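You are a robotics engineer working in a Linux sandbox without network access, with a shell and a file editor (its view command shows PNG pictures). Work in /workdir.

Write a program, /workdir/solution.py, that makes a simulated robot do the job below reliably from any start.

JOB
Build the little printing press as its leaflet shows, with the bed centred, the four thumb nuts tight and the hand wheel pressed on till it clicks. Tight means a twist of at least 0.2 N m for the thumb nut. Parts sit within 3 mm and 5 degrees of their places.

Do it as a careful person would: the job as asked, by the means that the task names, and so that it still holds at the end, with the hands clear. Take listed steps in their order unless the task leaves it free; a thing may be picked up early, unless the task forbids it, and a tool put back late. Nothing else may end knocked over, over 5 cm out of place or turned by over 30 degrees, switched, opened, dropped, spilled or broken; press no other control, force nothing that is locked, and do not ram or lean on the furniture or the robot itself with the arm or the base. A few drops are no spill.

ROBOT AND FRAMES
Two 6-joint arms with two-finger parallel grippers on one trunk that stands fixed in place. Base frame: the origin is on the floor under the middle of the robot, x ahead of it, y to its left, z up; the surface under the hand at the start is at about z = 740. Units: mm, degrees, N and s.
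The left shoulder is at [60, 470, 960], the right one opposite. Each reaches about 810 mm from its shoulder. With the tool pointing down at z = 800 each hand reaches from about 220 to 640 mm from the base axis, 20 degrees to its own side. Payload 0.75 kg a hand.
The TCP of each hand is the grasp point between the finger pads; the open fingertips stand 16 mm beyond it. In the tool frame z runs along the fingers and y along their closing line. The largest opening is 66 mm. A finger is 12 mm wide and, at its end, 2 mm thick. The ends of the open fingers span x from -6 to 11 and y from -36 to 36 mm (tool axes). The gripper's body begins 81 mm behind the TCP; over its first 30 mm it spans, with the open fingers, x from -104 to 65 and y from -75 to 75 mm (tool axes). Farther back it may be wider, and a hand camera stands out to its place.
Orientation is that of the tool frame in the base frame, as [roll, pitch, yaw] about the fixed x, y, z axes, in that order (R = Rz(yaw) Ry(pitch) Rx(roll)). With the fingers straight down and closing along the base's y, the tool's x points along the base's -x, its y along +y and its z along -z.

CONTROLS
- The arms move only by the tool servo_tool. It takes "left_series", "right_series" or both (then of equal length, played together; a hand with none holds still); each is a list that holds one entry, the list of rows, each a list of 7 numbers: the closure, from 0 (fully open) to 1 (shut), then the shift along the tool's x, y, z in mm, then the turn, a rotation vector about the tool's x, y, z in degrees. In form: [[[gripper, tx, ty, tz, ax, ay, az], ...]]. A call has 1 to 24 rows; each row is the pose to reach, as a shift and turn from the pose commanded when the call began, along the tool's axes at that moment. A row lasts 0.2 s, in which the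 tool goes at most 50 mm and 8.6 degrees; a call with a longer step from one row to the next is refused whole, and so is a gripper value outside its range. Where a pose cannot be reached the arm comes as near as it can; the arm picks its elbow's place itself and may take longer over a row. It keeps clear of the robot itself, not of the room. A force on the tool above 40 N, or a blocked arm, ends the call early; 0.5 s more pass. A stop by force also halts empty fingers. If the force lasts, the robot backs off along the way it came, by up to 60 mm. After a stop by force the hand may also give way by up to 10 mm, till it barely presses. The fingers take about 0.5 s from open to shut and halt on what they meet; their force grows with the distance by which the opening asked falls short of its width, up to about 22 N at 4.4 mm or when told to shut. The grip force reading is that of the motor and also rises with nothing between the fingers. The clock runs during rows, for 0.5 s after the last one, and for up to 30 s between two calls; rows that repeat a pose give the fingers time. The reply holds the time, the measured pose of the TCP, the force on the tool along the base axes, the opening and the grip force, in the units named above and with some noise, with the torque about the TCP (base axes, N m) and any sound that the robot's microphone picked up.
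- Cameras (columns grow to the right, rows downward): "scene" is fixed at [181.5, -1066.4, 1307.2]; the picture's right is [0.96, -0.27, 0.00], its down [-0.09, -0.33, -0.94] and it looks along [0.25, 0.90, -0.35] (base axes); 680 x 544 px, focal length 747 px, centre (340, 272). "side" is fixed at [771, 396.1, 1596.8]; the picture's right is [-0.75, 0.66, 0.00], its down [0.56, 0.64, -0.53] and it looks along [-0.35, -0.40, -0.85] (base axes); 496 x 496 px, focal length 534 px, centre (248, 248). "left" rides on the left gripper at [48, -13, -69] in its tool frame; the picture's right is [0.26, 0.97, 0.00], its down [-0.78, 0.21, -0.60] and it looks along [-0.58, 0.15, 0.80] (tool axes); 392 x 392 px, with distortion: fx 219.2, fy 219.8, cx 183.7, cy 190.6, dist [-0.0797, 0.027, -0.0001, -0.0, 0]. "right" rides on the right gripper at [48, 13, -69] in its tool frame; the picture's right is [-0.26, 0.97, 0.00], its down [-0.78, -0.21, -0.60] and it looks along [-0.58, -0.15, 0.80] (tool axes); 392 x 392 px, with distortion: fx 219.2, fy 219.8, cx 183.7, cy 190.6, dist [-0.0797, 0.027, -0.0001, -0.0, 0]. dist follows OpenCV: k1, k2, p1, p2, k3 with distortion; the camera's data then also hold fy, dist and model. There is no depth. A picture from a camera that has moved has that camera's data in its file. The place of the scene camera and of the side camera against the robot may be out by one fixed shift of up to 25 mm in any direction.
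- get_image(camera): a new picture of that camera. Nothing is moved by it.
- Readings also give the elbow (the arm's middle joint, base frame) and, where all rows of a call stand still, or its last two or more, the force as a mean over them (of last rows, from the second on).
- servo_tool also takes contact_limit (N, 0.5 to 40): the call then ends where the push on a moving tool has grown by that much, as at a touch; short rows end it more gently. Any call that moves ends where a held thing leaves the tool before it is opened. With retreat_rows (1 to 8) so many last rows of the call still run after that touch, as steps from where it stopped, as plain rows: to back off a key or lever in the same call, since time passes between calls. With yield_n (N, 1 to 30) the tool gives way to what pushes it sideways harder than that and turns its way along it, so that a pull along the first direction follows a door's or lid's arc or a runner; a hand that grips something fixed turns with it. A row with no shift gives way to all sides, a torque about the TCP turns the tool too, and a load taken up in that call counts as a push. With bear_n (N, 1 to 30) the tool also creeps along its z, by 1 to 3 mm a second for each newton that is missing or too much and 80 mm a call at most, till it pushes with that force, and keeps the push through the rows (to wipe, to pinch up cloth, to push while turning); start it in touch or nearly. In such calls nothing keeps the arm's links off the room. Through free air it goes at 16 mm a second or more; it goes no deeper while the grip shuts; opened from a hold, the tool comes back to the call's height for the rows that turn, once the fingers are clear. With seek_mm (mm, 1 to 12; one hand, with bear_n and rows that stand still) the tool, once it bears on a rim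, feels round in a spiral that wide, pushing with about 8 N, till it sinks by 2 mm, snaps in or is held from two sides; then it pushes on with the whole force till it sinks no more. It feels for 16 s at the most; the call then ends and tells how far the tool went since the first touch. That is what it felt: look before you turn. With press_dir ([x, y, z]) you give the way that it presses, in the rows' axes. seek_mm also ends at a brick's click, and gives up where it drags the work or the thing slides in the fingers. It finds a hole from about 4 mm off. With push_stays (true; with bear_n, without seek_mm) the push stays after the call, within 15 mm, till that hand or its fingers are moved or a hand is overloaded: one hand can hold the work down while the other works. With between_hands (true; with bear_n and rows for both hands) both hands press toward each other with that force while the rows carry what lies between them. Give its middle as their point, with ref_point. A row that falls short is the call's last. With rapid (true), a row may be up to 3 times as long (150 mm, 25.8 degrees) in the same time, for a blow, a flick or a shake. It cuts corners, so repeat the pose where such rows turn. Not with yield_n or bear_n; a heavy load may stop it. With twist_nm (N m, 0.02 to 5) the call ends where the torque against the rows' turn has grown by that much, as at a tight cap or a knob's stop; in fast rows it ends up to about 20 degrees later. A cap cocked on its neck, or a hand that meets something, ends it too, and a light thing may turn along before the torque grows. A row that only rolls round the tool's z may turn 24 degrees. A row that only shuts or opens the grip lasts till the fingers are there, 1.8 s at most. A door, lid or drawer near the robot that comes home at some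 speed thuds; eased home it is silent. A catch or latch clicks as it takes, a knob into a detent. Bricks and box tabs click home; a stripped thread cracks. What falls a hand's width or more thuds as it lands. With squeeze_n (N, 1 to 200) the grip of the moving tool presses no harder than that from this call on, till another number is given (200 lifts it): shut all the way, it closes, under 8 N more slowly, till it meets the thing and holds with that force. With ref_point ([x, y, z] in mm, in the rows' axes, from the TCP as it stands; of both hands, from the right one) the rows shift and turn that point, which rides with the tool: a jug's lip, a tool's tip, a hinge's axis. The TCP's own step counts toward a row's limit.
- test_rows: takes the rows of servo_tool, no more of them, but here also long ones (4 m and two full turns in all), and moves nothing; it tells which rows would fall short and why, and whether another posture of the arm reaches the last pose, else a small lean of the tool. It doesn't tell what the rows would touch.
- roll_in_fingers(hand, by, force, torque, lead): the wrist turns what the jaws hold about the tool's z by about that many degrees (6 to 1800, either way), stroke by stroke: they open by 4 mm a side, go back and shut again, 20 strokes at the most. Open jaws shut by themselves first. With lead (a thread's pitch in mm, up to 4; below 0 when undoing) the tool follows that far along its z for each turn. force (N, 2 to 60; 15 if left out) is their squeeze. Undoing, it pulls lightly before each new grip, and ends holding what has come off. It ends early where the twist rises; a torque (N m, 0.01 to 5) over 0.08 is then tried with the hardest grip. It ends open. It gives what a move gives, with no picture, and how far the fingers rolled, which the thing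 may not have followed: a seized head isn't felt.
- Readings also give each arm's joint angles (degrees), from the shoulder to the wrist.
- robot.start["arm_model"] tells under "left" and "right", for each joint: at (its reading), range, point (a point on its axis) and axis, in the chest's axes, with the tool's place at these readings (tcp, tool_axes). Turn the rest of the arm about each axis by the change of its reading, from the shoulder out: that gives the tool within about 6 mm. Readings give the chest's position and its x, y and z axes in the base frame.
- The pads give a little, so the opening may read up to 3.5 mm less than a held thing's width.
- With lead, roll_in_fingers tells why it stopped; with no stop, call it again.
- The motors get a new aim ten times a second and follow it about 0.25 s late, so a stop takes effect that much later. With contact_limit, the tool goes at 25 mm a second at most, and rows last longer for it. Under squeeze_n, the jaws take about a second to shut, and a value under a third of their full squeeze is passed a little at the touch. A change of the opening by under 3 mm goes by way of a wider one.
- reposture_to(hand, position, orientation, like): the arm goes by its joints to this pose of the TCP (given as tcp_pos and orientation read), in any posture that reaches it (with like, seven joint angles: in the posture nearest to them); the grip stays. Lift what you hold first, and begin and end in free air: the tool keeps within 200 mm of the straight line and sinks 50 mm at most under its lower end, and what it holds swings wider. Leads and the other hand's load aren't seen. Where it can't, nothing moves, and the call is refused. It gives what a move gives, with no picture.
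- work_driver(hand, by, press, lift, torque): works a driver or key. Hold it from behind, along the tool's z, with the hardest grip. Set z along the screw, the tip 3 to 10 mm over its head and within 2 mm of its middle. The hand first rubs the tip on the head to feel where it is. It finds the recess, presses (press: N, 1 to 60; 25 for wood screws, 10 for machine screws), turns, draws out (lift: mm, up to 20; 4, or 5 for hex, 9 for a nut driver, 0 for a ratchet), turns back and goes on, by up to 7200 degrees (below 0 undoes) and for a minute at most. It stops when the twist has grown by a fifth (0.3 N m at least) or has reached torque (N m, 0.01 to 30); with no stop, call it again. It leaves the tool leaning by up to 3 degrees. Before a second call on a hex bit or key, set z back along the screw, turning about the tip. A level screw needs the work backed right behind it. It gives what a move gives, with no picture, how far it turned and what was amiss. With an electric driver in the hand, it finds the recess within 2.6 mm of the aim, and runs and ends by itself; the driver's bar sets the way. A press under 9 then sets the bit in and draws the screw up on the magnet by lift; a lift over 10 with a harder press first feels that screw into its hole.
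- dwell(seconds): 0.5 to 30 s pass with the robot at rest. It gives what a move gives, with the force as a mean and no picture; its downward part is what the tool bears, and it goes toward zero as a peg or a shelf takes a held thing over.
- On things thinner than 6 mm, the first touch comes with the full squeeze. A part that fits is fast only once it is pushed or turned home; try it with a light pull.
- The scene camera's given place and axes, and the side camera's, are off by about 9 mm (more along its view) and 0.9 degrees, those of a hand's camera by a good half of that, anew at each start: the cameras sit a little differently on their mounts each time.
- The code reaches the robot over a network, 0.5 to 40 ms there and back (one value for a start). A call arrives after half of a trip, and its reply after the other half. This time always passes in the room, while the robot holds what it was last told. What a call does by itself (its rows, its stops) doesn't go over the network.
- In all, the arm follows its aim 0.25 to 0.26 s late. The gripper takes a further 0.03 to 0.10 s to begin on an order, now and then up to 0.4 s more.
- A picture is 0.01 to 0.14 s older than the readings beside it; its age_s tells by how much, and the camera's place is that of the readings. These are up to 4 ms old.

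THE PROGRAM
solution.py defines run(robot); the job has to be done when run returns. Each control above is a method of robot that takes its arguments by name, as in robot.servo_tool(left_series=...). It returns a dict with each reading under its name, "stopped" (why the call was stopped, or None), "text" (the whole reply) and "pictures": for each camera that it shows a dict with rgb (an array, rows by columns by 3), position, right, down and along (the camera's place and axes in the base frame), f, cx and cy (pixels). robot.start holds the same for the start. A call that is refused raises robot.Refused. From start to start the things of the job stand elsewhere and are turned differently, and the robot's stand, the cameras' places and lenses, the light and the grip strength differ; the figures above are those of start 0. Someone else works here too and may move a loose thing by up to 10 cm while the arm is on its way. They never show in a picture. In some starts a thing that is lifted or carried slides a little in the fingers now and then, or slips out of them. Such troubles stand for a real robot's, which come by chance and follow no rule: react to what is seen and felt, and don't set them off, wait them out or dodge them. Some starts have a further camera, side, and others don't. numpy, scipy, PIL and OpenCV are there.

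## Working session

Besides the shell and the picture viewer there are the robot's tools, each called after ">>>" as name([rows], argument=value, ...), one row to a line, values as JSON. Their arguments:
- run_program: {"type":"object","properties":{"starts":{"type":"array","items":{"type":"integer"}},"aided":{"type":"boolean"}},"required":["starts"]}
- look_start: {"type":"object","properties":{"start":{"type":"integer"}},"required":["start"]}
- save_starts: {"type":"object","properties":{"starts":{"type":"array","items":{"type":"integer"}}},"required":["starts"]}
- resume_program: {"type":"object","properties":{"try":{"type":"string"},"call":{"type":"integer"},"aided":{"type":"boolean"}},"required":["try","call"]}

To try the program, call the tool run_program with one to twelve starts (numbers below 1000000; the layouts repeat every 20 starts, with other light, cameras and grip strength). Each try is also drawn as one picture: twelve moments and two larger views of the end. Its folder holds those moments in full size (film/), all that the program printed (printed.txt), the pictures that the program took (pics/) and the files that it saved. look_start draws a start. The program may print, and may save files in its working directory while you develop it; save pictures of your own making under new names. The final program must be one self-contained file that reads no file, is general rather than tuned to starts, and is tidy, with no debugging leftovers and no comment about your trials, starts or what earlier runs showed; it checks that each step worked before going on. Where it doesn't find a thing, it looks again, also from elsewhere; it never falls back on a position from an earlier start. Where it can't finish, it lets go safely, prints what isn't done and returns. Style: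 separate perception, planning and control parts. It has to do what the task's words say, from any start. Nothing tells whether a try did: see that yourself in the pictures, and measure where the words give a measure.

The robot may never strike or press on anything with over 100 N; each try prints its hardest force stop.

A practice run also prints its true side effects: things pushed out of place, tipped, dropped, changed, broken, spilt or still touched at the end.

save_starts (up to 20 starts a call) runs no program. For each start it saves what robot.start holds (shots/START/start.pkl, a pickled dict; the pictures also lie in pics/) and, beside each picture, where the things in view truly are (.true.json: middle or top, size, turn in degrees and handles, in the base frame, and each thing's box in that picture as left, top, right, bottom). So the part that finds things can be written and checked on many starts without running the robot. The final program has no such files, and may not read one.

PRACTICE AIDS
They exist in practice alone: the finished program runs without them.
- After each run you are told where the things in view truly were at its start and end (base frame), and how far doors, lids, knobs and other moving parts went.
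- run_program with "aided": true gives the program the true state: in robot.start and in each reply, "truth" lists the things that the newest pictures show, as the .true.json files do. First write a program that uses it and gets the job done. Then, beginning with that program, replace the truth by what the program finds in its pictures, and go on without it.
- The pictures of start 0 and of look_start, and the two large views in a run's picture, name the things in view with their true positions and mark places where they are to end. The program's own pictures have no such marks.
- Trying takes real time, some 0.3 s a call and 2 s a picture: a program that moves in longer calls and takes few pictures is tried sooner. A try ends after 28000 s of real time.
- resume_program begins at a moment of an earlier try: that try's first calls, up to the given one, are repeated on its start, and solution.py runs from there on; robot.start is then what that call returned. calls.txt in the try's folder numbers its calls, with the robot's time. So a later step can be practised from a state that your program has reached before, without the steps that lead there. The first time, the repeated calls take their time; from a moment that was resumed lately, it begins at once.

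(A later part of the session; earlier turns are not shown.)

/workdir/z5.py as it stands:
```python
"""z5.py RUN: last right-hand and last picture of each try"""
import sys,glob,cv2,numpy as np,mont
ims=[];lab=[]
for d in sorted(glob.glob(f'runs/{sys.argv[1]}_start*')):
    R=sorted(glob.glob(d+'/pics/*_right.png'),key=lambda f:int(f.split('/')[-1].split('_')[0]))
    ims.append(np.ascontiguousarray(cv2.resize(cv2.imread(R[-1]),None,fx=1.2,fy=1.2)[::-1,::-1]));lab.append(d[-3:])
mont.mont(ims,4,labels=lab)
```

>>> run_program(starts=[162,163,164,165,166,167,168,169,170,171,172,173])

```text
start 162: the program ran to its end; ended at 1222 s after 901 calls; force stops 0; side effects: none; picture: runs/032_start162/film.png
truly, at the start (base frame, mm): press base middle [560.0, 57.0, 801.0], turned -82.0 degrees; black saddle block middle [445.0, 231.0, 752.0], turned -84.0 degrees; white spacer block middle [410.0, 116.0, 762.0], turned -102.0 degrees; red clamp block middle [477.0, 339.0, 751.0], turned -119.0 degrees; bed rest middle [368.0, 354.0, 763.0], turned 17.0 degrees; black saddle block middle [358.0, 55.0, 752.0], turned -74.0 degrees; white spacer block middle [447.0, -156.0, 762.0], turned -96.0 degrees; red clamp block middle [447.0, -99.0, 751.0], turned -103.0 degrees; bed rest middle [515.0, -274.0, 763.0], turned -21.0 degrees; black roller middle [614.0, -150.0, 762.0], turned 180.0 degrees; silver roller middle [678.0, -171.0, 762.0], turned 180.0 degrees; press bed middle [658.0, 262.0, 746.0], turned -4.0 degrees; thumb nut middle [567.0, 191.0, 747.0], turned 126.0 degrees; thumb nut middle [584.0, 266.0, 747.0], turned 58.0 degrees; thumb nut middle [434.0, 30.0, 747.0], turned 68.0 degrees; thumb nut middle [553.0, -104.0, 747.0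], turned 94.0 degrees
truly, at the end (base frame, mm): press base middle [326.0, 12.0, 801.0], turned -99.0 degrees; black saddle block middle [335.0, 71.0, 767.0], turned -99.0 degrees; white spacer block middle [335.0, 71.0, 801.0], turned -99.0 degrees; red clamp block middle [335.0, 72.0, 835.0], turned -99.0 degrees; bed rest middle [383.0, 4.0, 778.0], turned 81.0 degrees; black saddle block middle [317.0, -47.0, 767.0], turned -99.0 degrees; white spacer block middle [317.0, -47.0, 801.0], turned -99.0 degrees; red clamp block middle [317.0, -47.0, 835.0], turned -99.0 degrees; bed rest middle [269.0, 21.0, 778.0], turned 81.0 degrees; black roller middle [326.0, 12.0, 779.0], turned -8.0 degrees; silver roller middle [323.0, -8.0, 824.0], turned 171.0 degrees; press bed middle [325.0, 12.0, 801.0], turned 81.0 degrees; thumb nut middle [363.0, 67.0, 853.0], turned 90.0 degrees; thumb nut middle [307.0, 76.0, 853.0], turned 5.0 degrees; thumb nut middle [344.0, -51.0, 853.0], turned -84.0 degrees; thumb nut middle [289.0, -43.0, 853.0], turned 115.0 degrees
Trying again at 1044 s, because the nut is not where it was.
The press is built. The nuts took 0.41, 0.42, 0.46, 0.51 N m.

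start 163: the program ran to its end; ended at 1329 s after 1012 calls; force stops 0; side effects: none; picture: runs/032_start163/film.png
truly, at the start (base frame, mm): press base middle [554.0, 59.0, 801.0], turned -79.0 degrees; black saddle block middle [379.0, 181.0, 752.0], turned -81.0 degrees; white spacer block middle [424.0, 236.0, 762.0], turned -92.0 degrees; red clamp block middle [376.0, 316.0, 751.0], turned -93.0 degrees; bed rest middle [403.0, 384.0, 763.0], turned -39.0 degrees; black saddle block middle [376.0, -54.0, 752.0], turned -73.0 degrees; white spacer block middle [436.0, -154.0, 762.0], turned -74.0 degrees; red clamp block middle [452.0, -210.0, 751.0], turned -93.0 degrees; bed rest middle [538.0, -305.0, 763.0], turned -19.0 degrees; black roller middle [614.0, -150.0, 762.0], turned 180.0 degrees; silver roller middle [678.0, -171.0, 762.0], turned 180.0 degrees; press bed middle [643.0, 281.0, 746.0], turned -15.0 degrees; thumb nut middle [556.0, 197.0, 747.0], turned 61.0 degrees; thumb nut middle [531.0, 247.0, 747.0], turned 99.0 degrees; thumb nut middle [564.0, -66.0, 747.0], turned 87.0 degrees; thumb nut middle [528.0, -158.0, 747.0], turned 88.0 degrees
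truly, at the end (base frame, mm): press base middle [331.0, 32.0, 801.0], turned -90.0 degrees; black saddle block middle [330.0, 92.0, 767.0], turned -90.0 degrees; white spacer block middle [331.0, 91.0, 801.0], turned -90.0 degrees; red clamp block middle [331.0, 91.0, 835.0], turned -90.0 degrees; bed rest middle [390.0, 32.0, 778.0], turned 90.0 degrees; black saddle block middle [332.0, -29.0, 767.0], turned -89.0 degrees; white spacer block middle [332.0, -29.0, 801.0], turned -90.0 degrees; red clamp block middle [332.0, -28.0, 835.0], turned -90.0 degrees; bed rest middle [274.0, 31.0, 778.0], turned 90.0 degrees; black roller middle [332.0, 31.0, 779.0], turned 1.0 degrees; silver roller middle [332.0, 12.0, 824.0], turned -180.0 degrees; press bed middle [331.0, 31.0, 801.0], turned -90.0 degrees; thumb nut middle [359.0, 92.0, 853.0], turned 25.0 degrees; thumb nut middle [303.0, 91.0, 853.0], turned 44.0 degrees; thumb nut middle [304.0, -29.0, 853.0], turned -73.0 degrees; thumb nut middle [360.0, -28.0, 853.0], turned 41.0 degrees
Trying again at 762 s, because the fingers slid off the nut.
Trying again at 934 s, because the fingers slid off the nut.
The press is built. The nuts took 0.31, 0.36, 0.39, 0.40 N m.

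start 164: the program ran to its end; ended at 1309 s after 979 calls; force stops 0; side effects: none; picture: runs/032_start164/film.png
truly, at the start (base frame, mm): press base middle [541.0, 38.0, 801.0], turned -95.0 degrees; black saddle block middle [462.0, 208.0, 752.0], turned -100.0 degrees; white spacer block middle [357.0, 148.0, 762.0], turned -54.0 degrees; red clamp block middle [406.0, 294.0, 751.0], turned -89.0 degrees; bed rest middle [479.0, 250.0, 763.0], turned 0.0 degrees; black saddle block middle [387.0, -12.0, 752.0], turned -117.0 degrees; white spacer block middle [354.0, -133.0, 762.0], turned -74.0 degrees; red clamp block middle [415.0, -198.0, 751.0], turned -109.0 degrees; bed rest middle [503.0, -304.0, 763.0], turned -26.0 degrees; black roller middle [614.0, -150.0, 762.0], turned -180.0 degrees; silver roller middle [678.0, -170.0, 762.0], turned 180.0 degrees; press bed middle [645.0, 226.0, 746.0], turned 12.0 degrees; thumb nut middle [561.0, 179.0, 747.0], turned 89.0 degrees; thumb nut middle [557.0, 291.0, 747.0], turned 110.0 degrees; thumb nut middle [484.0, -126.0, 747.0], turned 85.0 degrees; thumb nut middle [556.0, -95.0, 747.0], turned 60.0 degrees
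truly, at the end (base frame, mm): press base middle [319.0, 7.0, 801.0], turned -102.0 degrees; black saddle block middle [331.0, 66.0, 767.0], turned -102.0 degrees; white spacer block middle [331.0, 66.0, 801.0], turned -102.0 degrees; red clamp block middle [331.0, 66.0, 835.0], turned -103.0 degrees; bed rest middle [375.0, -4.0, 778.0], turned 78.0 degrees; black saddle block middle [307.0, -52.0, 767.0], turned -102.0 degrees; white spacer block middle [307.0, -51.0, 801.0], turned -102.0 degrees; red clamp block middle [306.0, -51.0, 835.0], turned -102.0 degrees; bed rest middle [262.0, 19.0, 778.0], turned 78.0 degrees; black roller middle [319.0, 8.0, 779.0], turned -12.0 degrees; silver roller middle [315.0, -12.0, 824.0], turned 168.0 degrees; press bed middle [320.0, 6.0, 801.0], turned 78.0 degrees; thumb nut middle [304.0, 72.0, 853.0], turned 43.0 degrees; thumb nut middle [358.0, 60.0, 853.0], turned 43.0 degrees; thumb nut middle [334.0, -57.0, 853.0], turned 90.0 degrees; thumb nut middle [279.0, -46.0, 853.0], turned -87.0 degrees
Trying again at 145 s, because the fingers cannot get at the bed.
Trying again at 318 s, because a part slipped out of the fingers.
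Trying again at 624 s, because a part slipped out of the fingers.
The press is built. The nuts took 0.40, 0.38, 0.36, 0.38 N m.

start 165: the program ran to its end; ended at 1167 s after 881 calls; force stops 0; side effects: none; picture: runs/032_start165/film.png
truly, at the start (base frame, mm): press base middle [552.0, 51.0, 801.0], turned -75.0 degrees; black saddle block middle [375.0, 70.0, 752.0], turned -88.0 degrees; white spacer block middle [440.0, 254.0, 762.0], turned -82.0 degrees; red clamp block middle [459.0, 309.0, 751.0], turned -84.0 degrees; bed rest middle [426.0, 368.0, 763.0], turned 16.0 degrees; black saddle block middle [397.0, -78.0, 752.0], turned -89.0 degrees; white spacer block middle [391.0, -142.0, 762.0], turned -100.0 degrees; red clamp block middle [434.0, -240.0, 751.0], turned -89.0 degrees; bed rest middle [582.0, -308.0, 763.0], turned -27.0 degrees; black roller middle [614.0, -150.0, 762.0], turned 180.0 degrees; silver roller middle [678.0, -171.0, 762.0], turned 180.0 degrees; press bed middle [614.0, 315.0, 746.0], turned -3.0 degrees; thumb nut middle [536.0, 180.0, 747.0], turned 91.0 degrees; thumb nut middle [543.0, 253.0, 747.0], turned 103.0 degrees; thumb nut middle [545.0, -79.0, 747.0], turned 77.0 degrees; thumb nut middle [485.0, -153.0, 747.0], turned 102.0 degrees
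truly, at the end (base frame, mm): press base middle [328.0, 12.0, 801.0], turned -102.0 degrees; black saddle block middle [340.0, 71.0, 767.0], turned -102.0 degrees; white spacer block middle [340.0, 71.0, 801.0], turned -102.0 degrees; red clamp block middle [340.0, 70.0, 835.0], turned -102.0 degrees; bed rest middle [384.0, 1.0, 778.0], turned 78.0 degrees; black saddle block middle [316.0, -47.0, 767.0], turned -102.0 degrees; white spacer block middle [315.0, -46.0, 801.0], turned -102.0 degrees; red clamp block middle [316.0, -46.0, 835.0], turned -102.0 degrees; bed rest middle [271.0, 24.0, 778.0], turned 79.0 degrees; black roller middle [328.0, 13.0, 779.0], turned -12.0 degrees; silver roller middle [323.0, -8.0, 824.0], turned 168.0 degrees; press bed middle [327.0, 13.0, 801.0], turned 78.0 degrees; thumb nut middle [313.0, 76.0, 853.0], turned 38.0 degrees; thumb nut middle [367.0, 65.0, 853.0], turned 52.0 degrees; thumb nut middle [288.0, -41.0, 853.0], turned 88.0 degrees; thumb nut middle [343.0, -53.0, 853.0], turned 98.0 degrees
The press is built. The nuts took 0.48, 0.46, 0.52, 0.46 N m.

start 166: the program ran to its end; ended at 1255 s after 936 calls; force stops 0; side effects: none; picture: runs/032_start166/film.png
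truly, at the start (base frame, mm): press base middle [561.0, 49.0, 801.0], turned -96.0 degrees; black saddle block middle [417.0, 79.0, 752.0], turned -76.0 degrees; white spacer block middle [318.0, 146.0, 762.0], turned -92.0 degrees; red clamp block middle [353.0, 256.0, 751.0], turned -117.0 degrees; bed rest middle [338.0, 321.0, 763.0], turned 4.0 degrees; black saddle block middle [424.0, -81.0, 752.0], turned -100.0 degrees; white spacer block middle [317.0, -29.0, 762.0], turned -50.0 degrees; red clamp block middle [372.0, -180.0, 751.0], turned -118.0 degrees; bed rest middle [499.0, -291.0, 763.0], turned 3.0 degrees; black roller middle [614.0, -150.0, 762.0], turned 180.0 degrees; silver roller middle [678.0, -171.0, 762.0], turned 180.0 degrees; press bed middle [637.0, 289.0, 746.0], turned -18.0 degrees; thumb nut middle [537.0, 194.0, 747.0], turned 85.0 degrees; thumb nut middle [465.0, 240.0, 747.0], turned 72.0 degrees; thumb nut middle [538.0, -96.0, 747.0], turned 109.0 degrees; thumb nut middle [452.0, -159.0, 747.0], turned 96.0 degrees
truly, at the end (base frame, mm): press base middle [321.0, 8.0, 801.0], turned -101.0 degrees; black saddle block middle [333.0, 67.0, 767.0], turned -101.0 degrees; white spacer block middle [333.0, 67.0, 801.0], turned -101.0 degrees; red clamp block middle [333.0, 67.0, 835.0], turned -101.0 degrees; bed rest middle [378.0, -3.0, 778.0], turned 79.0 degrees; black saddle block middle [310.0, -51.0, 767.0], turned -101.0 degrees; white spacer block middle [310.0, -51.0, 801.0], turned -101.0 degrees; red clamp block middle [310.0, -50.0, 835.0], turned -101.0 degrees; bed rest middle [264.0, 19.0, 778.0], turned 79.0 degrees; black roller middle [321.0, 8.0, 779.0], turned -11.0 degrees; silver roller middle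 [317.0, -11.0, 824.0], turned 169.0 degrees; press bed middle [322.0, 8.0, 801.0], turned 79.0 degrees; thumb nut middle [305.0, 72.0, 853.0], turned 31.0 degrees; thumb nut middle [360.0, 62.0, 853.0], turned 34.0 degrees; thumb nut middle [282.0, -46.0, 853.0], turned 117.0 degrees; thumb nut middle [337.0, -56.0, 853.0], turned 136.0 degrees
Trying again at 46 s, because a part slipped out of the fingers.
Trying again at 95 s, because the saddle is not where it was.
Trying again at 929 s, because a part slipped out of the fingers.
The press is built. The nuts took 0.38, 0.48, 0.51, 0.42 N m.

start 167: the program ran to its end; ended at 1261 s after 905 calls; force stops 0; side effects: none; picture: runs/032_start167/film.png
truly, at the start (base frame, mm): press base middle [544.0, 55.0, 801.0], turned -92.0 degrees; black saddle block middle [366.0, 67.0, 752.0], turned -100.0 degrees; white spacer block middle [409.0, 255.0, 762.0], turned -91.0 degrees; red clamp block middle [335.0, 162.0, 751.0], turned -121.0 degrees; bed rest middle [347.0, 370.0, 763.0], turned 17.0 degrees; black saddle block middle [491.0, -72.0, 752.0], turned -66.0 degrees; white spacer block middle [347.0, -15.0, 762.0], turned -62.0 degrees; red clamp block middle [391.0, -83.0, 751.0], turned -75.0 degrees; bed rest middle [390.0, -254.0, 763.0], turned -29.0 degrees; black roller middle [614.0, -150.0, 762.0], turned -180.0 degrees; silver roller middle [678.0, -170.0, 762.0], turned 180.0 degrees; press bed middle [648.0, 274.0, 746.0], turned 19.0 degrees; thumb nut middle [540.0, 168.0, 747.0], turned 90.0 degrees; thumb nut middle [552.0, 268.0, 747.0], turned 108.0 degrees; thumb nut middle [563.0, -63.0, 747.0], turned 91.0 degrees; thumb nut middle [516.0, -148.0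, 747.0], turned 107.0 degrees
truly, at the end (base frame, mm): press base middle [321.0, 9.0, 801.0], turned -100.0 degrees; black saddle block middle [331.0, 69.0, 767.0], turned -100.0 degrees; white spacer block middle [331.0, 68.0, 801.0], turned -100.0 degrees; red clamp block middle [331.0, 68.0, 835.0], turned -100.0 degrees; bed rest middle [378.0, -1.0, 778.0], turned 80.0 degrees; black saddle block middle [311.0, -50.0, 767.0], turned -100.0 degrees; white spacer block middle [311.0, -50.0, 801.0], turned -100.0 degrees; red clamp block middle [311.0, -50.0, 835.0], turned -100.0 degrees; bed rest middle [264.0, 19.0, 778.0], turned 80.0 degrees; black roller middle [321.0, 10.0, 779.0], turned -10.0 degrees; silver roller middle [318.0, -11.0, 824.0], turned 170.0 degrees; press bed middle [321.0, 8.0, 801.0], turned 80.0 degrees; thumb nut middle [304.0, 73.0, 853.0], turned 55.0 degrees; thumb nut middle [359.0, 63.0, 853.0], turned 57.0 degrees; thumb nut middle [283.0, -45.0, 853.0], turned -15.0 degrees; thumb nut middle [338.0, -55.0, 853.0], turned 107.0 degrees
Trying again at 113 s, because the clamp is not where it was.
Trying again at 1074 s, because the fingers do not get down about the nut.
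Trying again at 1081 s, because the fingers do not get down about the nut.
The press is built. The nuts took 0.47, 0.42, 0.46, 0.44 N m.

start 168: the program ran to its end; ended at 1198 s after 850 calls; force stops 0; side effects: none; picture: runs/032_start168/film.png
truly, at the start (base frame, mm): press base middle [481.0, 50.0, 801.0], turned -77.0 degrees; black saddle block middle [402.0, 188.0, 752.0], turned -77.0 degrees; white spacer block middle [324.0, 112.0, 762.0], turned -104.0 degrees; red clamp block middle [431.0, 297.0, 751.0], turned -90.0 degrees; bed rest middle [428.0, 356.0, 763.0], turned 28.0 degrees; black saddle block middle [444.0, -82.0, 752.0], turned -75.0 degrees; white spacer block middle [421.0, -152.0, 762.0], turned -94.0 degrees; red clamp block middle [436.0, -227.0, 751.0], turned -78.0 degrees; bed rest middle [455.0, -308.0, 763.0], turned 5.0 degrees; black roller middle [614.0, -150.0, 762.0], turned -180.0 degrees; silver roller middle [678.0, -170.0, 762.0], turned 180.0 degrees; press bed middle [669.0, 212.0, 746.0], turned -5.0 degrees; thumb nut middle [586.0, 191.0, 747.0], turned 72.0 degrees; thumb nut middle [495.0, 246.0, 747.0], turned 99.0 degrees; thumb nut middle [538.0, -97.0, 747.0], turned 93.0 degrees; thumb nut middle [497.0, -142.0, 747.0], turned 87.0 degrees
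truly, at the end (base frame, mm): press base middle [331.0, 14.0, 801.0], turned -98.0 degrees; black saddle block middle [340.0, 74.0, 767.0], turned -98.0 degrees; white spacer block middle [340.0, 74.0, 801.0], turned -98.0 degrees; red clamp block middle [340.0, 73.0, 835.0], turned -99.0 degrees; bed rest middle [388.0, 5.0, 778.0], turned 82.0 degrees; black saddle block middle [323.0, -45.0, 767.0], turned -98.0 degrees; white spacer block middle [323.0, -45.0, 801.0], turned -98.0 degrees; red clamp block middle [323.0, -45.0, 835.0], turned -99.0 degrees; bed rest middle [274.0, 22.0, 778.0], turned 82.0 degrees; black roller middle [331.0, 14.0, 779.0], turned -8.0 degrees; silver roller middle [329.0, -6.0, 824.0], turned 171.0 degrees; press bed middle [332.0, 13.0, 801.0], turned 82.0 degrees; thumb nut middle [368.0, 69.0, 853.0], turned 30.0 degrees; thumb nut middle [312.0, 77.0, 853.0], turned 44.0 degrees; thumb nut middle [295.0, -41.0, 853.0], turned 103.0 degrees; thumb nut middle [350.0, -50.0, 853.0], turned 88.0 degrees
The press is built. The nuts took 0.43, 0.43, 0.45, 0.49 N m.

start 169: the program ran to its end; ended at 1370 s after 1018 calls; force stops 0; side effects: none; picture: runs/032_start169/film.png
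truly, at the start (base frame, mm): press base middle [572.0, 52.0, 801.0], turned -91.0 degrees; black saddle block middle [412.0, 48.0, 752.0], turned -61.0 degrees; white spacer block middle [470.0, 239.0, 762.0], turned -63.0 degrees; red clamp block middle [363.0, 207.0, 751.0], turned -102.0 degrees; bed rest middle [508.0, 382.0, 763.0], turned 20.0 degrees; black saddle block middle [449.0, -91.0, 752.0], turned -105.0 degrees; white spacer block middle [387.0, -25.0, 762.0], turned -98.0 degrees; red clamp block middle [331.0, -108.0, 751.0], turned -118.0 degrees; bed rest middle [359.0, -245.0, 763.0], turned -11.0 degrees; black roller middle [614.0, -150.0, 762.0], turned 180.0 degrees; silver roller middle [678.0, -171.0, 762.0], turned 180.0 degrees; press bed middle [645.0, 269.0, 746.0], turned -27.0 degrees; thumb nut middle [451.0, 134.0, 747.0], turned 85.0 degrees; thumb nut middle [546.0, 293.0, 747.0], turned 97.0 degrees; thumb nut middle [540.0, -105.0, 747.0], turned 92.0 degrees; thumb nut middle [546.0, -161.0, 747.0], turned 86.0 degrees
truly, at the end (base frame, mm): press base middle [322.0, 3.0, 801.0], turned -103.0 degrees; black saddle block middle [335.0, 61.0, 767.0], turned -103.0 degrees; white spacer block middle [335.0, 62.0, 801.0], turned -103.0 degrees; red clamp block middle [336.0, 62.0, 835.0], turned -103.0 degrees; bed rest middle [378.0, -11.0, 778.0], turned 77.0 degrees; black saddle block middle [308.0, -56.0, 767.0], turned -103.0 degrees; white spacer block middle [308.0, -56.0, 801.0], turned -104.0 degrees; red clamp block middle [309.0, -55.0, 835.0], turned -103.0 degrees; bed rest middle [265.0, 16.0, 778.0], turned 77.0 degrees; black roller middle [321.0, 2.0, 779.0], turned -13.0 degrees; silver roller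 middle [317.0, -17.0, 824.0], turned 167.0 degrees; press bed middle [322.0, 2.0, 801.0], turned 77.0 degrees; thumb nut middle [308.0, 68.0, 853.0], turned 63.0 degrees; thumb nut middle [363.0, 55.0, 853.0], turned 44.0 degrees; thumb nut middle [281.0, -49.0, 853.0], turned 101.0 degrees; thumb nut middle [336.0, -62.0, 853.0], turned 111.0 degrees
The press is built. The nuts took 0.37, 0.44, 0.35, 0.45 N m.

start 170: the program ran to its end; ended at 1122 s after 808 calls; force stops 0; side effects: none; picture: runs/032_start170/film.png
truly, at the start (base frame, mm): press base middle [574.0, 39.0, 801.0], turned -79.0 degrees; black saddle block middle [434.0, 170.0, 752.0], turned -93.0 degrees; white spacer block middle [413.0, 252.0, 762.0], turned -96.0 degrees; red clamp block middle [407.0, 297.0, 751.0], turned -96.0 degrees; bed rest middle [378.0, 354.0, 763.0], turned -10.0 degrees; black saddle block middle [468.0, -103.0, 752.0], turned -86.0 degrees; white spacer block middle [358.0, -75.0, 762.0], turned -110.0 degrees; red clamp block middle [401.0, -227.0, 751.0], turned -65.0 degrees; bed rest middle [508.0, -293.0, 763.0], turned -3.0 degrees; black roller middle [614.0, -150.0, 762.0], turned 180.0 degrees; silver roller middle [678.0, -171.0, 762.0], turned 180.0 degrees; press bed middle [630.0, 293.0, 746.0], turned 7.0 degrees; thumb nut middle [417.0, 67.0, 747.0], turned 91.0 degrees; thumb nut middle [553.0, 204.0, 747.0], turned 118.0 degrees; thumb nut middle [563.0, -92.0, 747.0], turned 107.0 degrees; thumb nut middle [437.0, -150.0, 747.0], turned 79.0 degrees
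truly, at the end (base frame, mm): press base middle [325.0, 12.0, 801.0], turned -101.0 degrees; black saddle block middle [336.0, 70.0, 767.0], turned -101.0 degrees; white spacer block middle [337.0, 71.0, 801.0], turned -101.0 degrees; red clamp block middle [337.0, 71.0, 835.0], turned -101.0 degrees; bed rest middle [382.0, 1.0, 778.0], turned 79.0 degrees; black saddle block middle [314.0, -47.0, 767.0], turned -101.0 degrees; white spacer block middle [314.0, -48.0, 801.0], turned -101.0 degrees; red clamp block middle [314.0, -47.0, 835.0], turned -101.0 degrees; bed rest middle [268.0, 22.0, 778.0], turned 79.0 degrees; black roller middle [325.0, 12.0, 779.0], turned -11.0 degrees; silver roller middle [321.0, -7.0, 824.0], turned 169.0 degrees; press bed middle [324.0, 11.0, 801.0], turned 79.0 degrees; thumb nut middle [363.0, 65.0, 853.0], turned 61.0 degrees; thumb nut middle [308.0, 76.0, 853.0], turned 69.0 degrees; thumb nut middle [286.0, -42.0, 853.0], turned -107.0 degrees; thumb nut middle [341.0, -52.0, 853.0], turned 76.0 degrees
The press is built. The nuts took 0.40, 0.39, 0.38, 0.38 N m.

start 171: the program ran to its end; ended at 1239 s after 918 calls; force stops 0; side effects: none; picture: runs/032_start171/film.png
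truly, at the start (base frame, mm): press base middle [571.0, 45.0, 801.0], turned -77.0 degrees; black saddle block middle [430.0, 204.0, 752.0], turned -83.0 degrees; white spacer block middle [357.0, 142.0, 762.0], turned -104.0 degrees; red clamp block middle [409.0, 288.0, 751.0], turned -116.0 degrees; bed rest middle [469.0, 408.0, 763.0], turned -29.0 degrees; black saddle block middle [365.0, 10.0, 752.0], turned -71.0 degrees; white spacer block middle [383.0, -143.0, 762.0], turned -121.0 degrees; red clamp block middle [511.0, -177.0, 751.0], turned -82.0 degrees; bed rest middle [472.0, -293.0, 763.0], turned -16.0 degrees; black roller middle [614.0, -150.0, 762.0], turned 180.0 degrees; silver roller middle [678.0, -171.0, 762.0], turned 180.0 degrees; press bed middle [650.0, 256.0, 746.0], turned -5.0 degrees; thumb nut middle [502.0, 226.0, 747.0], turned 96.0 degrees; thumb nut middle [554.0, 260.0, 747.0], turned 113.0 degrees; thumb nut middle [558.0, -87.0, 747.0], turned 70.0 degrees; thumb nut middle [503.0, -129.0, 747.0], turned 96.0 degrees
truly, at the end (base frame, mm): press base middle [336.0, 23.0, 801.0], turned -96.0 degrees; black saddle block middle [342.0, 83.0, 767.0], turned -97.0 degrees; white spacer block middle [343.0, 83.0, 801.0], turned -97.0 degrees; red clamp block middle [343.0, 83.0, 835.0], turned -97.0 degrees; bed rest middle [394.0, 17.0, 778.0], turned 84.0 degrees; black saddle block middle [329.0, -36.0, 767.0], turned -96.0 degrees; white spacer block middle [329.0, -36.0, 801.0], turned -97.0 degrees; red clamp block middle [329.0, -36.0, 835.0], turned -97.0 degrees; bed rest middle [278.0, 30.0, 778.0], turned 83.0 degrees; black roller middle [336.0, 23.0, 779.0], turned -6.0 degrees; silver roller middle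 [334.0, 4.0, 824.0], turned 173.0 degrees; press bed middle [335.0, 24.0, 801.0], turned 84.0 degrees; thumb nut middle [315.0, 86.0, 853.0], turned 63.0 degrees; thumb nut middle [370.0, 80.0, 853.0], turned 69.0 degrees; thumb nut middle [301.0, -33.0, 853.0], turned 95.0 degrees; thumb nut middle [357.0, -39.0, 853.0], turned 90.0 degrees
The press is built. The nuts took 0.42, 0.45, 0.47, 0.42 N m.

start 172: the program ran to its end; ended at 1529 s after 1110 calls; force stops 0; side effects: none; picture: runs/032_start172/film.png
truly, at the start (base frame, mm): press base middle [571.0, 43.0, 801.0], turned -82.0 degrees; black saddle block middle [453.0, 175.0, 752.0], turned -88.0 degrees; white spacer block middle [475.0, 238.0, 762.0], turned -80.0 degrees; red clamp block middle [370.0, 222.0, 751.0], turned -76.0 degrees; bed rest middle [564.0, 401.0, 763.0], turned 3.0 degrees; black saddle block middle [497.0, -142.0, 752.0], turned -91.0 degrees; white spacer block middle [331.0, -89.0, 762.0], turned -114.0 degrees; red clamp block middle [460.0, -191.0, 751.0], turned -102.0 degrees; bed rest middle [376.0, -262.0, 763.0], turned -31.0 degrees; black roller middle [614.0, -150.0, 762.0], turned 180.0 degrees; silver roller middle [678.0, -171.0, 762.0], turned 180.0 degrees; press bed middle [645.0, 282.0, 746.0], turned -12.0 degrees; thumb nut middle [424.0, 130.0, 747.0], turned 92.0 degrees; thumb nut middle [548.0, 193.0, 747.0], turned 91.0 degrees; thumb nut middle [530.0, -83.0, 747.0], turned 99.0 degrees; thumb nut middle [430.0, -20.0, 747.0], turned 122.0 degrees
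truly, at the end (base frame, mm): press base middle [334.0, 16.0, 801.0], turned -100.0 degrees; black saddle block middle [344.0, 76.0, 767.0], turned -100.0 degrees; white spacer block middle [344.0, 76.0, 801.0], turned -100.0 degrees; red clamp block middle [344.0, 75.0, 835.0], turned -100.0 degrees; bed rest middle [391.0, 6.0, 778.0], turned 80.0 degrees; black saddle block middle [324.0, -42.0, 767.0], turned -100.0 degrees; white spacer block middle [324.0, -42.0, 801.0], turned -100.0 degrees; red clamp block middle [325.0, -43.0, 835.0], turned -100.0 degrees; bed rest middle [277.0, 25.0, 778.0], turned 80.0 degrees; black roller middle [334.0, 17.0, 779.0], turned -10.0 degrees; silver roller middle [331.0, -3.0, 824.0], turned 170.0 degrees; press bed middle [335.0, 16.0, 801.0], turned -99.0 degrees; thumb nut middle [316.0, 80.0, 853.0], turned -151.0 degrees; thumb nut middle [371.0, 71.0, 853.0], turned 65.0 degrees; thumb nut middle [296.0, -38.0, 853.0], turned 120.0 degrees; thumb nut middle [351.0, -48.0, 853.0], turned 112.0 degrees
Trying again at 96 s, because a part slipped out of the fingers.
Trying again at 209 s, because a part slipped out of the fingers.
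Trying again at 846 s, because a part slipped out of the fingers.
Trying again at 884 s, because the left arm was stopped on its way: out of reach.
Trying again at 905 s, because the left arm was stopped on its way: out of reach.
Trying again at 923 s, because the left arm was stopped on its way: out of reach.
Trying again at 954 s, because a part slipped out of the fingers.
The press is built. The nuts took 0.36, 0.31, 0.31, 0.35 N m.

start 173: the program ran to its end; ended at 1180 s after 846 calls; force stops 0; side effects: none; picture: runs/032_start173/film.png
truly, at the start (base frame, mm): press base middle [560.0, 50.0, 801.0], turned -90.0 degrees; black saddle block middle [481.0, 237.0, 752.0], turned -60.0 degrees; white spacer block middle [377.0, 124.0, 762.0], turned -67.0 degrees; red clamp block middle [442.0, 297.0, 751.0], turned -81.0 degrees; bed rest middle [399.0, 371.0, 763.0], turned 34.0 degrees; black saddle block middle [434.0, -82.0, 752.0], turned -81.0 degrees; white spacer block middle [324.0, -49.0, 762.0], turned -96.0 degrees; red clamp block middle [433.0, -239.0, 751.0], turned -111.0 degrees; bed rest middle [551.0, -311.0, 763.0], turned -21.0 degrees; black roller middle [614.0, -150.0, 762.0], turned 180.0 degrees; silver roller middle [678.0, -171.0, 762.0], turned 180.0 degrees; press bed middle [622.0, 269.0, 746.0], turned 9.0 degrees; thumb nut middle [530.0, 173.0, 747.0], turned 81.0 degrees; thumb nut middle [550.0, 262.0, 747.0], turned 92.0 degrees; thumb nut middle [563.0, -85.0, 747.0], turned 73.0 degrees; thumb nut middle [480.0, -142.0, 747.0], turned 70.0 degrees
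truly, at the end (base frame, mm): press base middle [325.0, 11.0, 801.0], turned -100.0 degrees; black saddle block middle [335.0, 70.0, 767.0], turned -99.0 degrees; white spacer block middle [335.0, 70.0, 801.0], turned -100.0 degrees; red clamp block middle [335.0, 70.0, 835.0], turned -100.0 degrees; bed rest middle [382.0, 1.0, 778.0], turned 81.0 degrees; black saddle block middle [316.0, -48.0, 767.0], turned -99.0 degrees; white spacer block middle [316.0, -48.0, 801.0], turned -99.0 degrees; red clamp block middle [316.0, -49.0, 835.0], turned -99.0 degrees; bed rest middle [268.0, 20.0, 778.0], turned 80.0 degrees; black roller middle [325.0, 11.0, 779.0], turned -9.0 degrees; silver roller middle [322.0, -9.0, 824.0], turned 170.0 degrees; press bed middle [325.0, 11.0, 801.0], turned 81.0 degrees; thumb nut middle [308.0, 75.0, 853.0], turned 43.0 degrees; thumb nut middle [363.0, 65.0, 853.0], turned 42.0 degrees; thumb nut middle [288.0, -44.0, 853.0], turned -78.0 degrees; thumb nut middle [343.0, -53.0, 853.0], turned 66.0 degrees
Trying again at 157 s, because the saddle is no longer where it was.
The press is built. The nuts took 0.44, 0.46, 0.40, 0.42 N m.
```

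```bash
cd /workdir && cmp solution.py sol_032.py && echo same && wc -l solution.py && OMP_NUM_THREADS=1 timeout 200 python z5.py 032 && ls -la v/a.png
```

```text
same
2364 solution.py
-rw-r--r-- 1 agent agent 2738124 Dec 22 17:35 v/a.png
```

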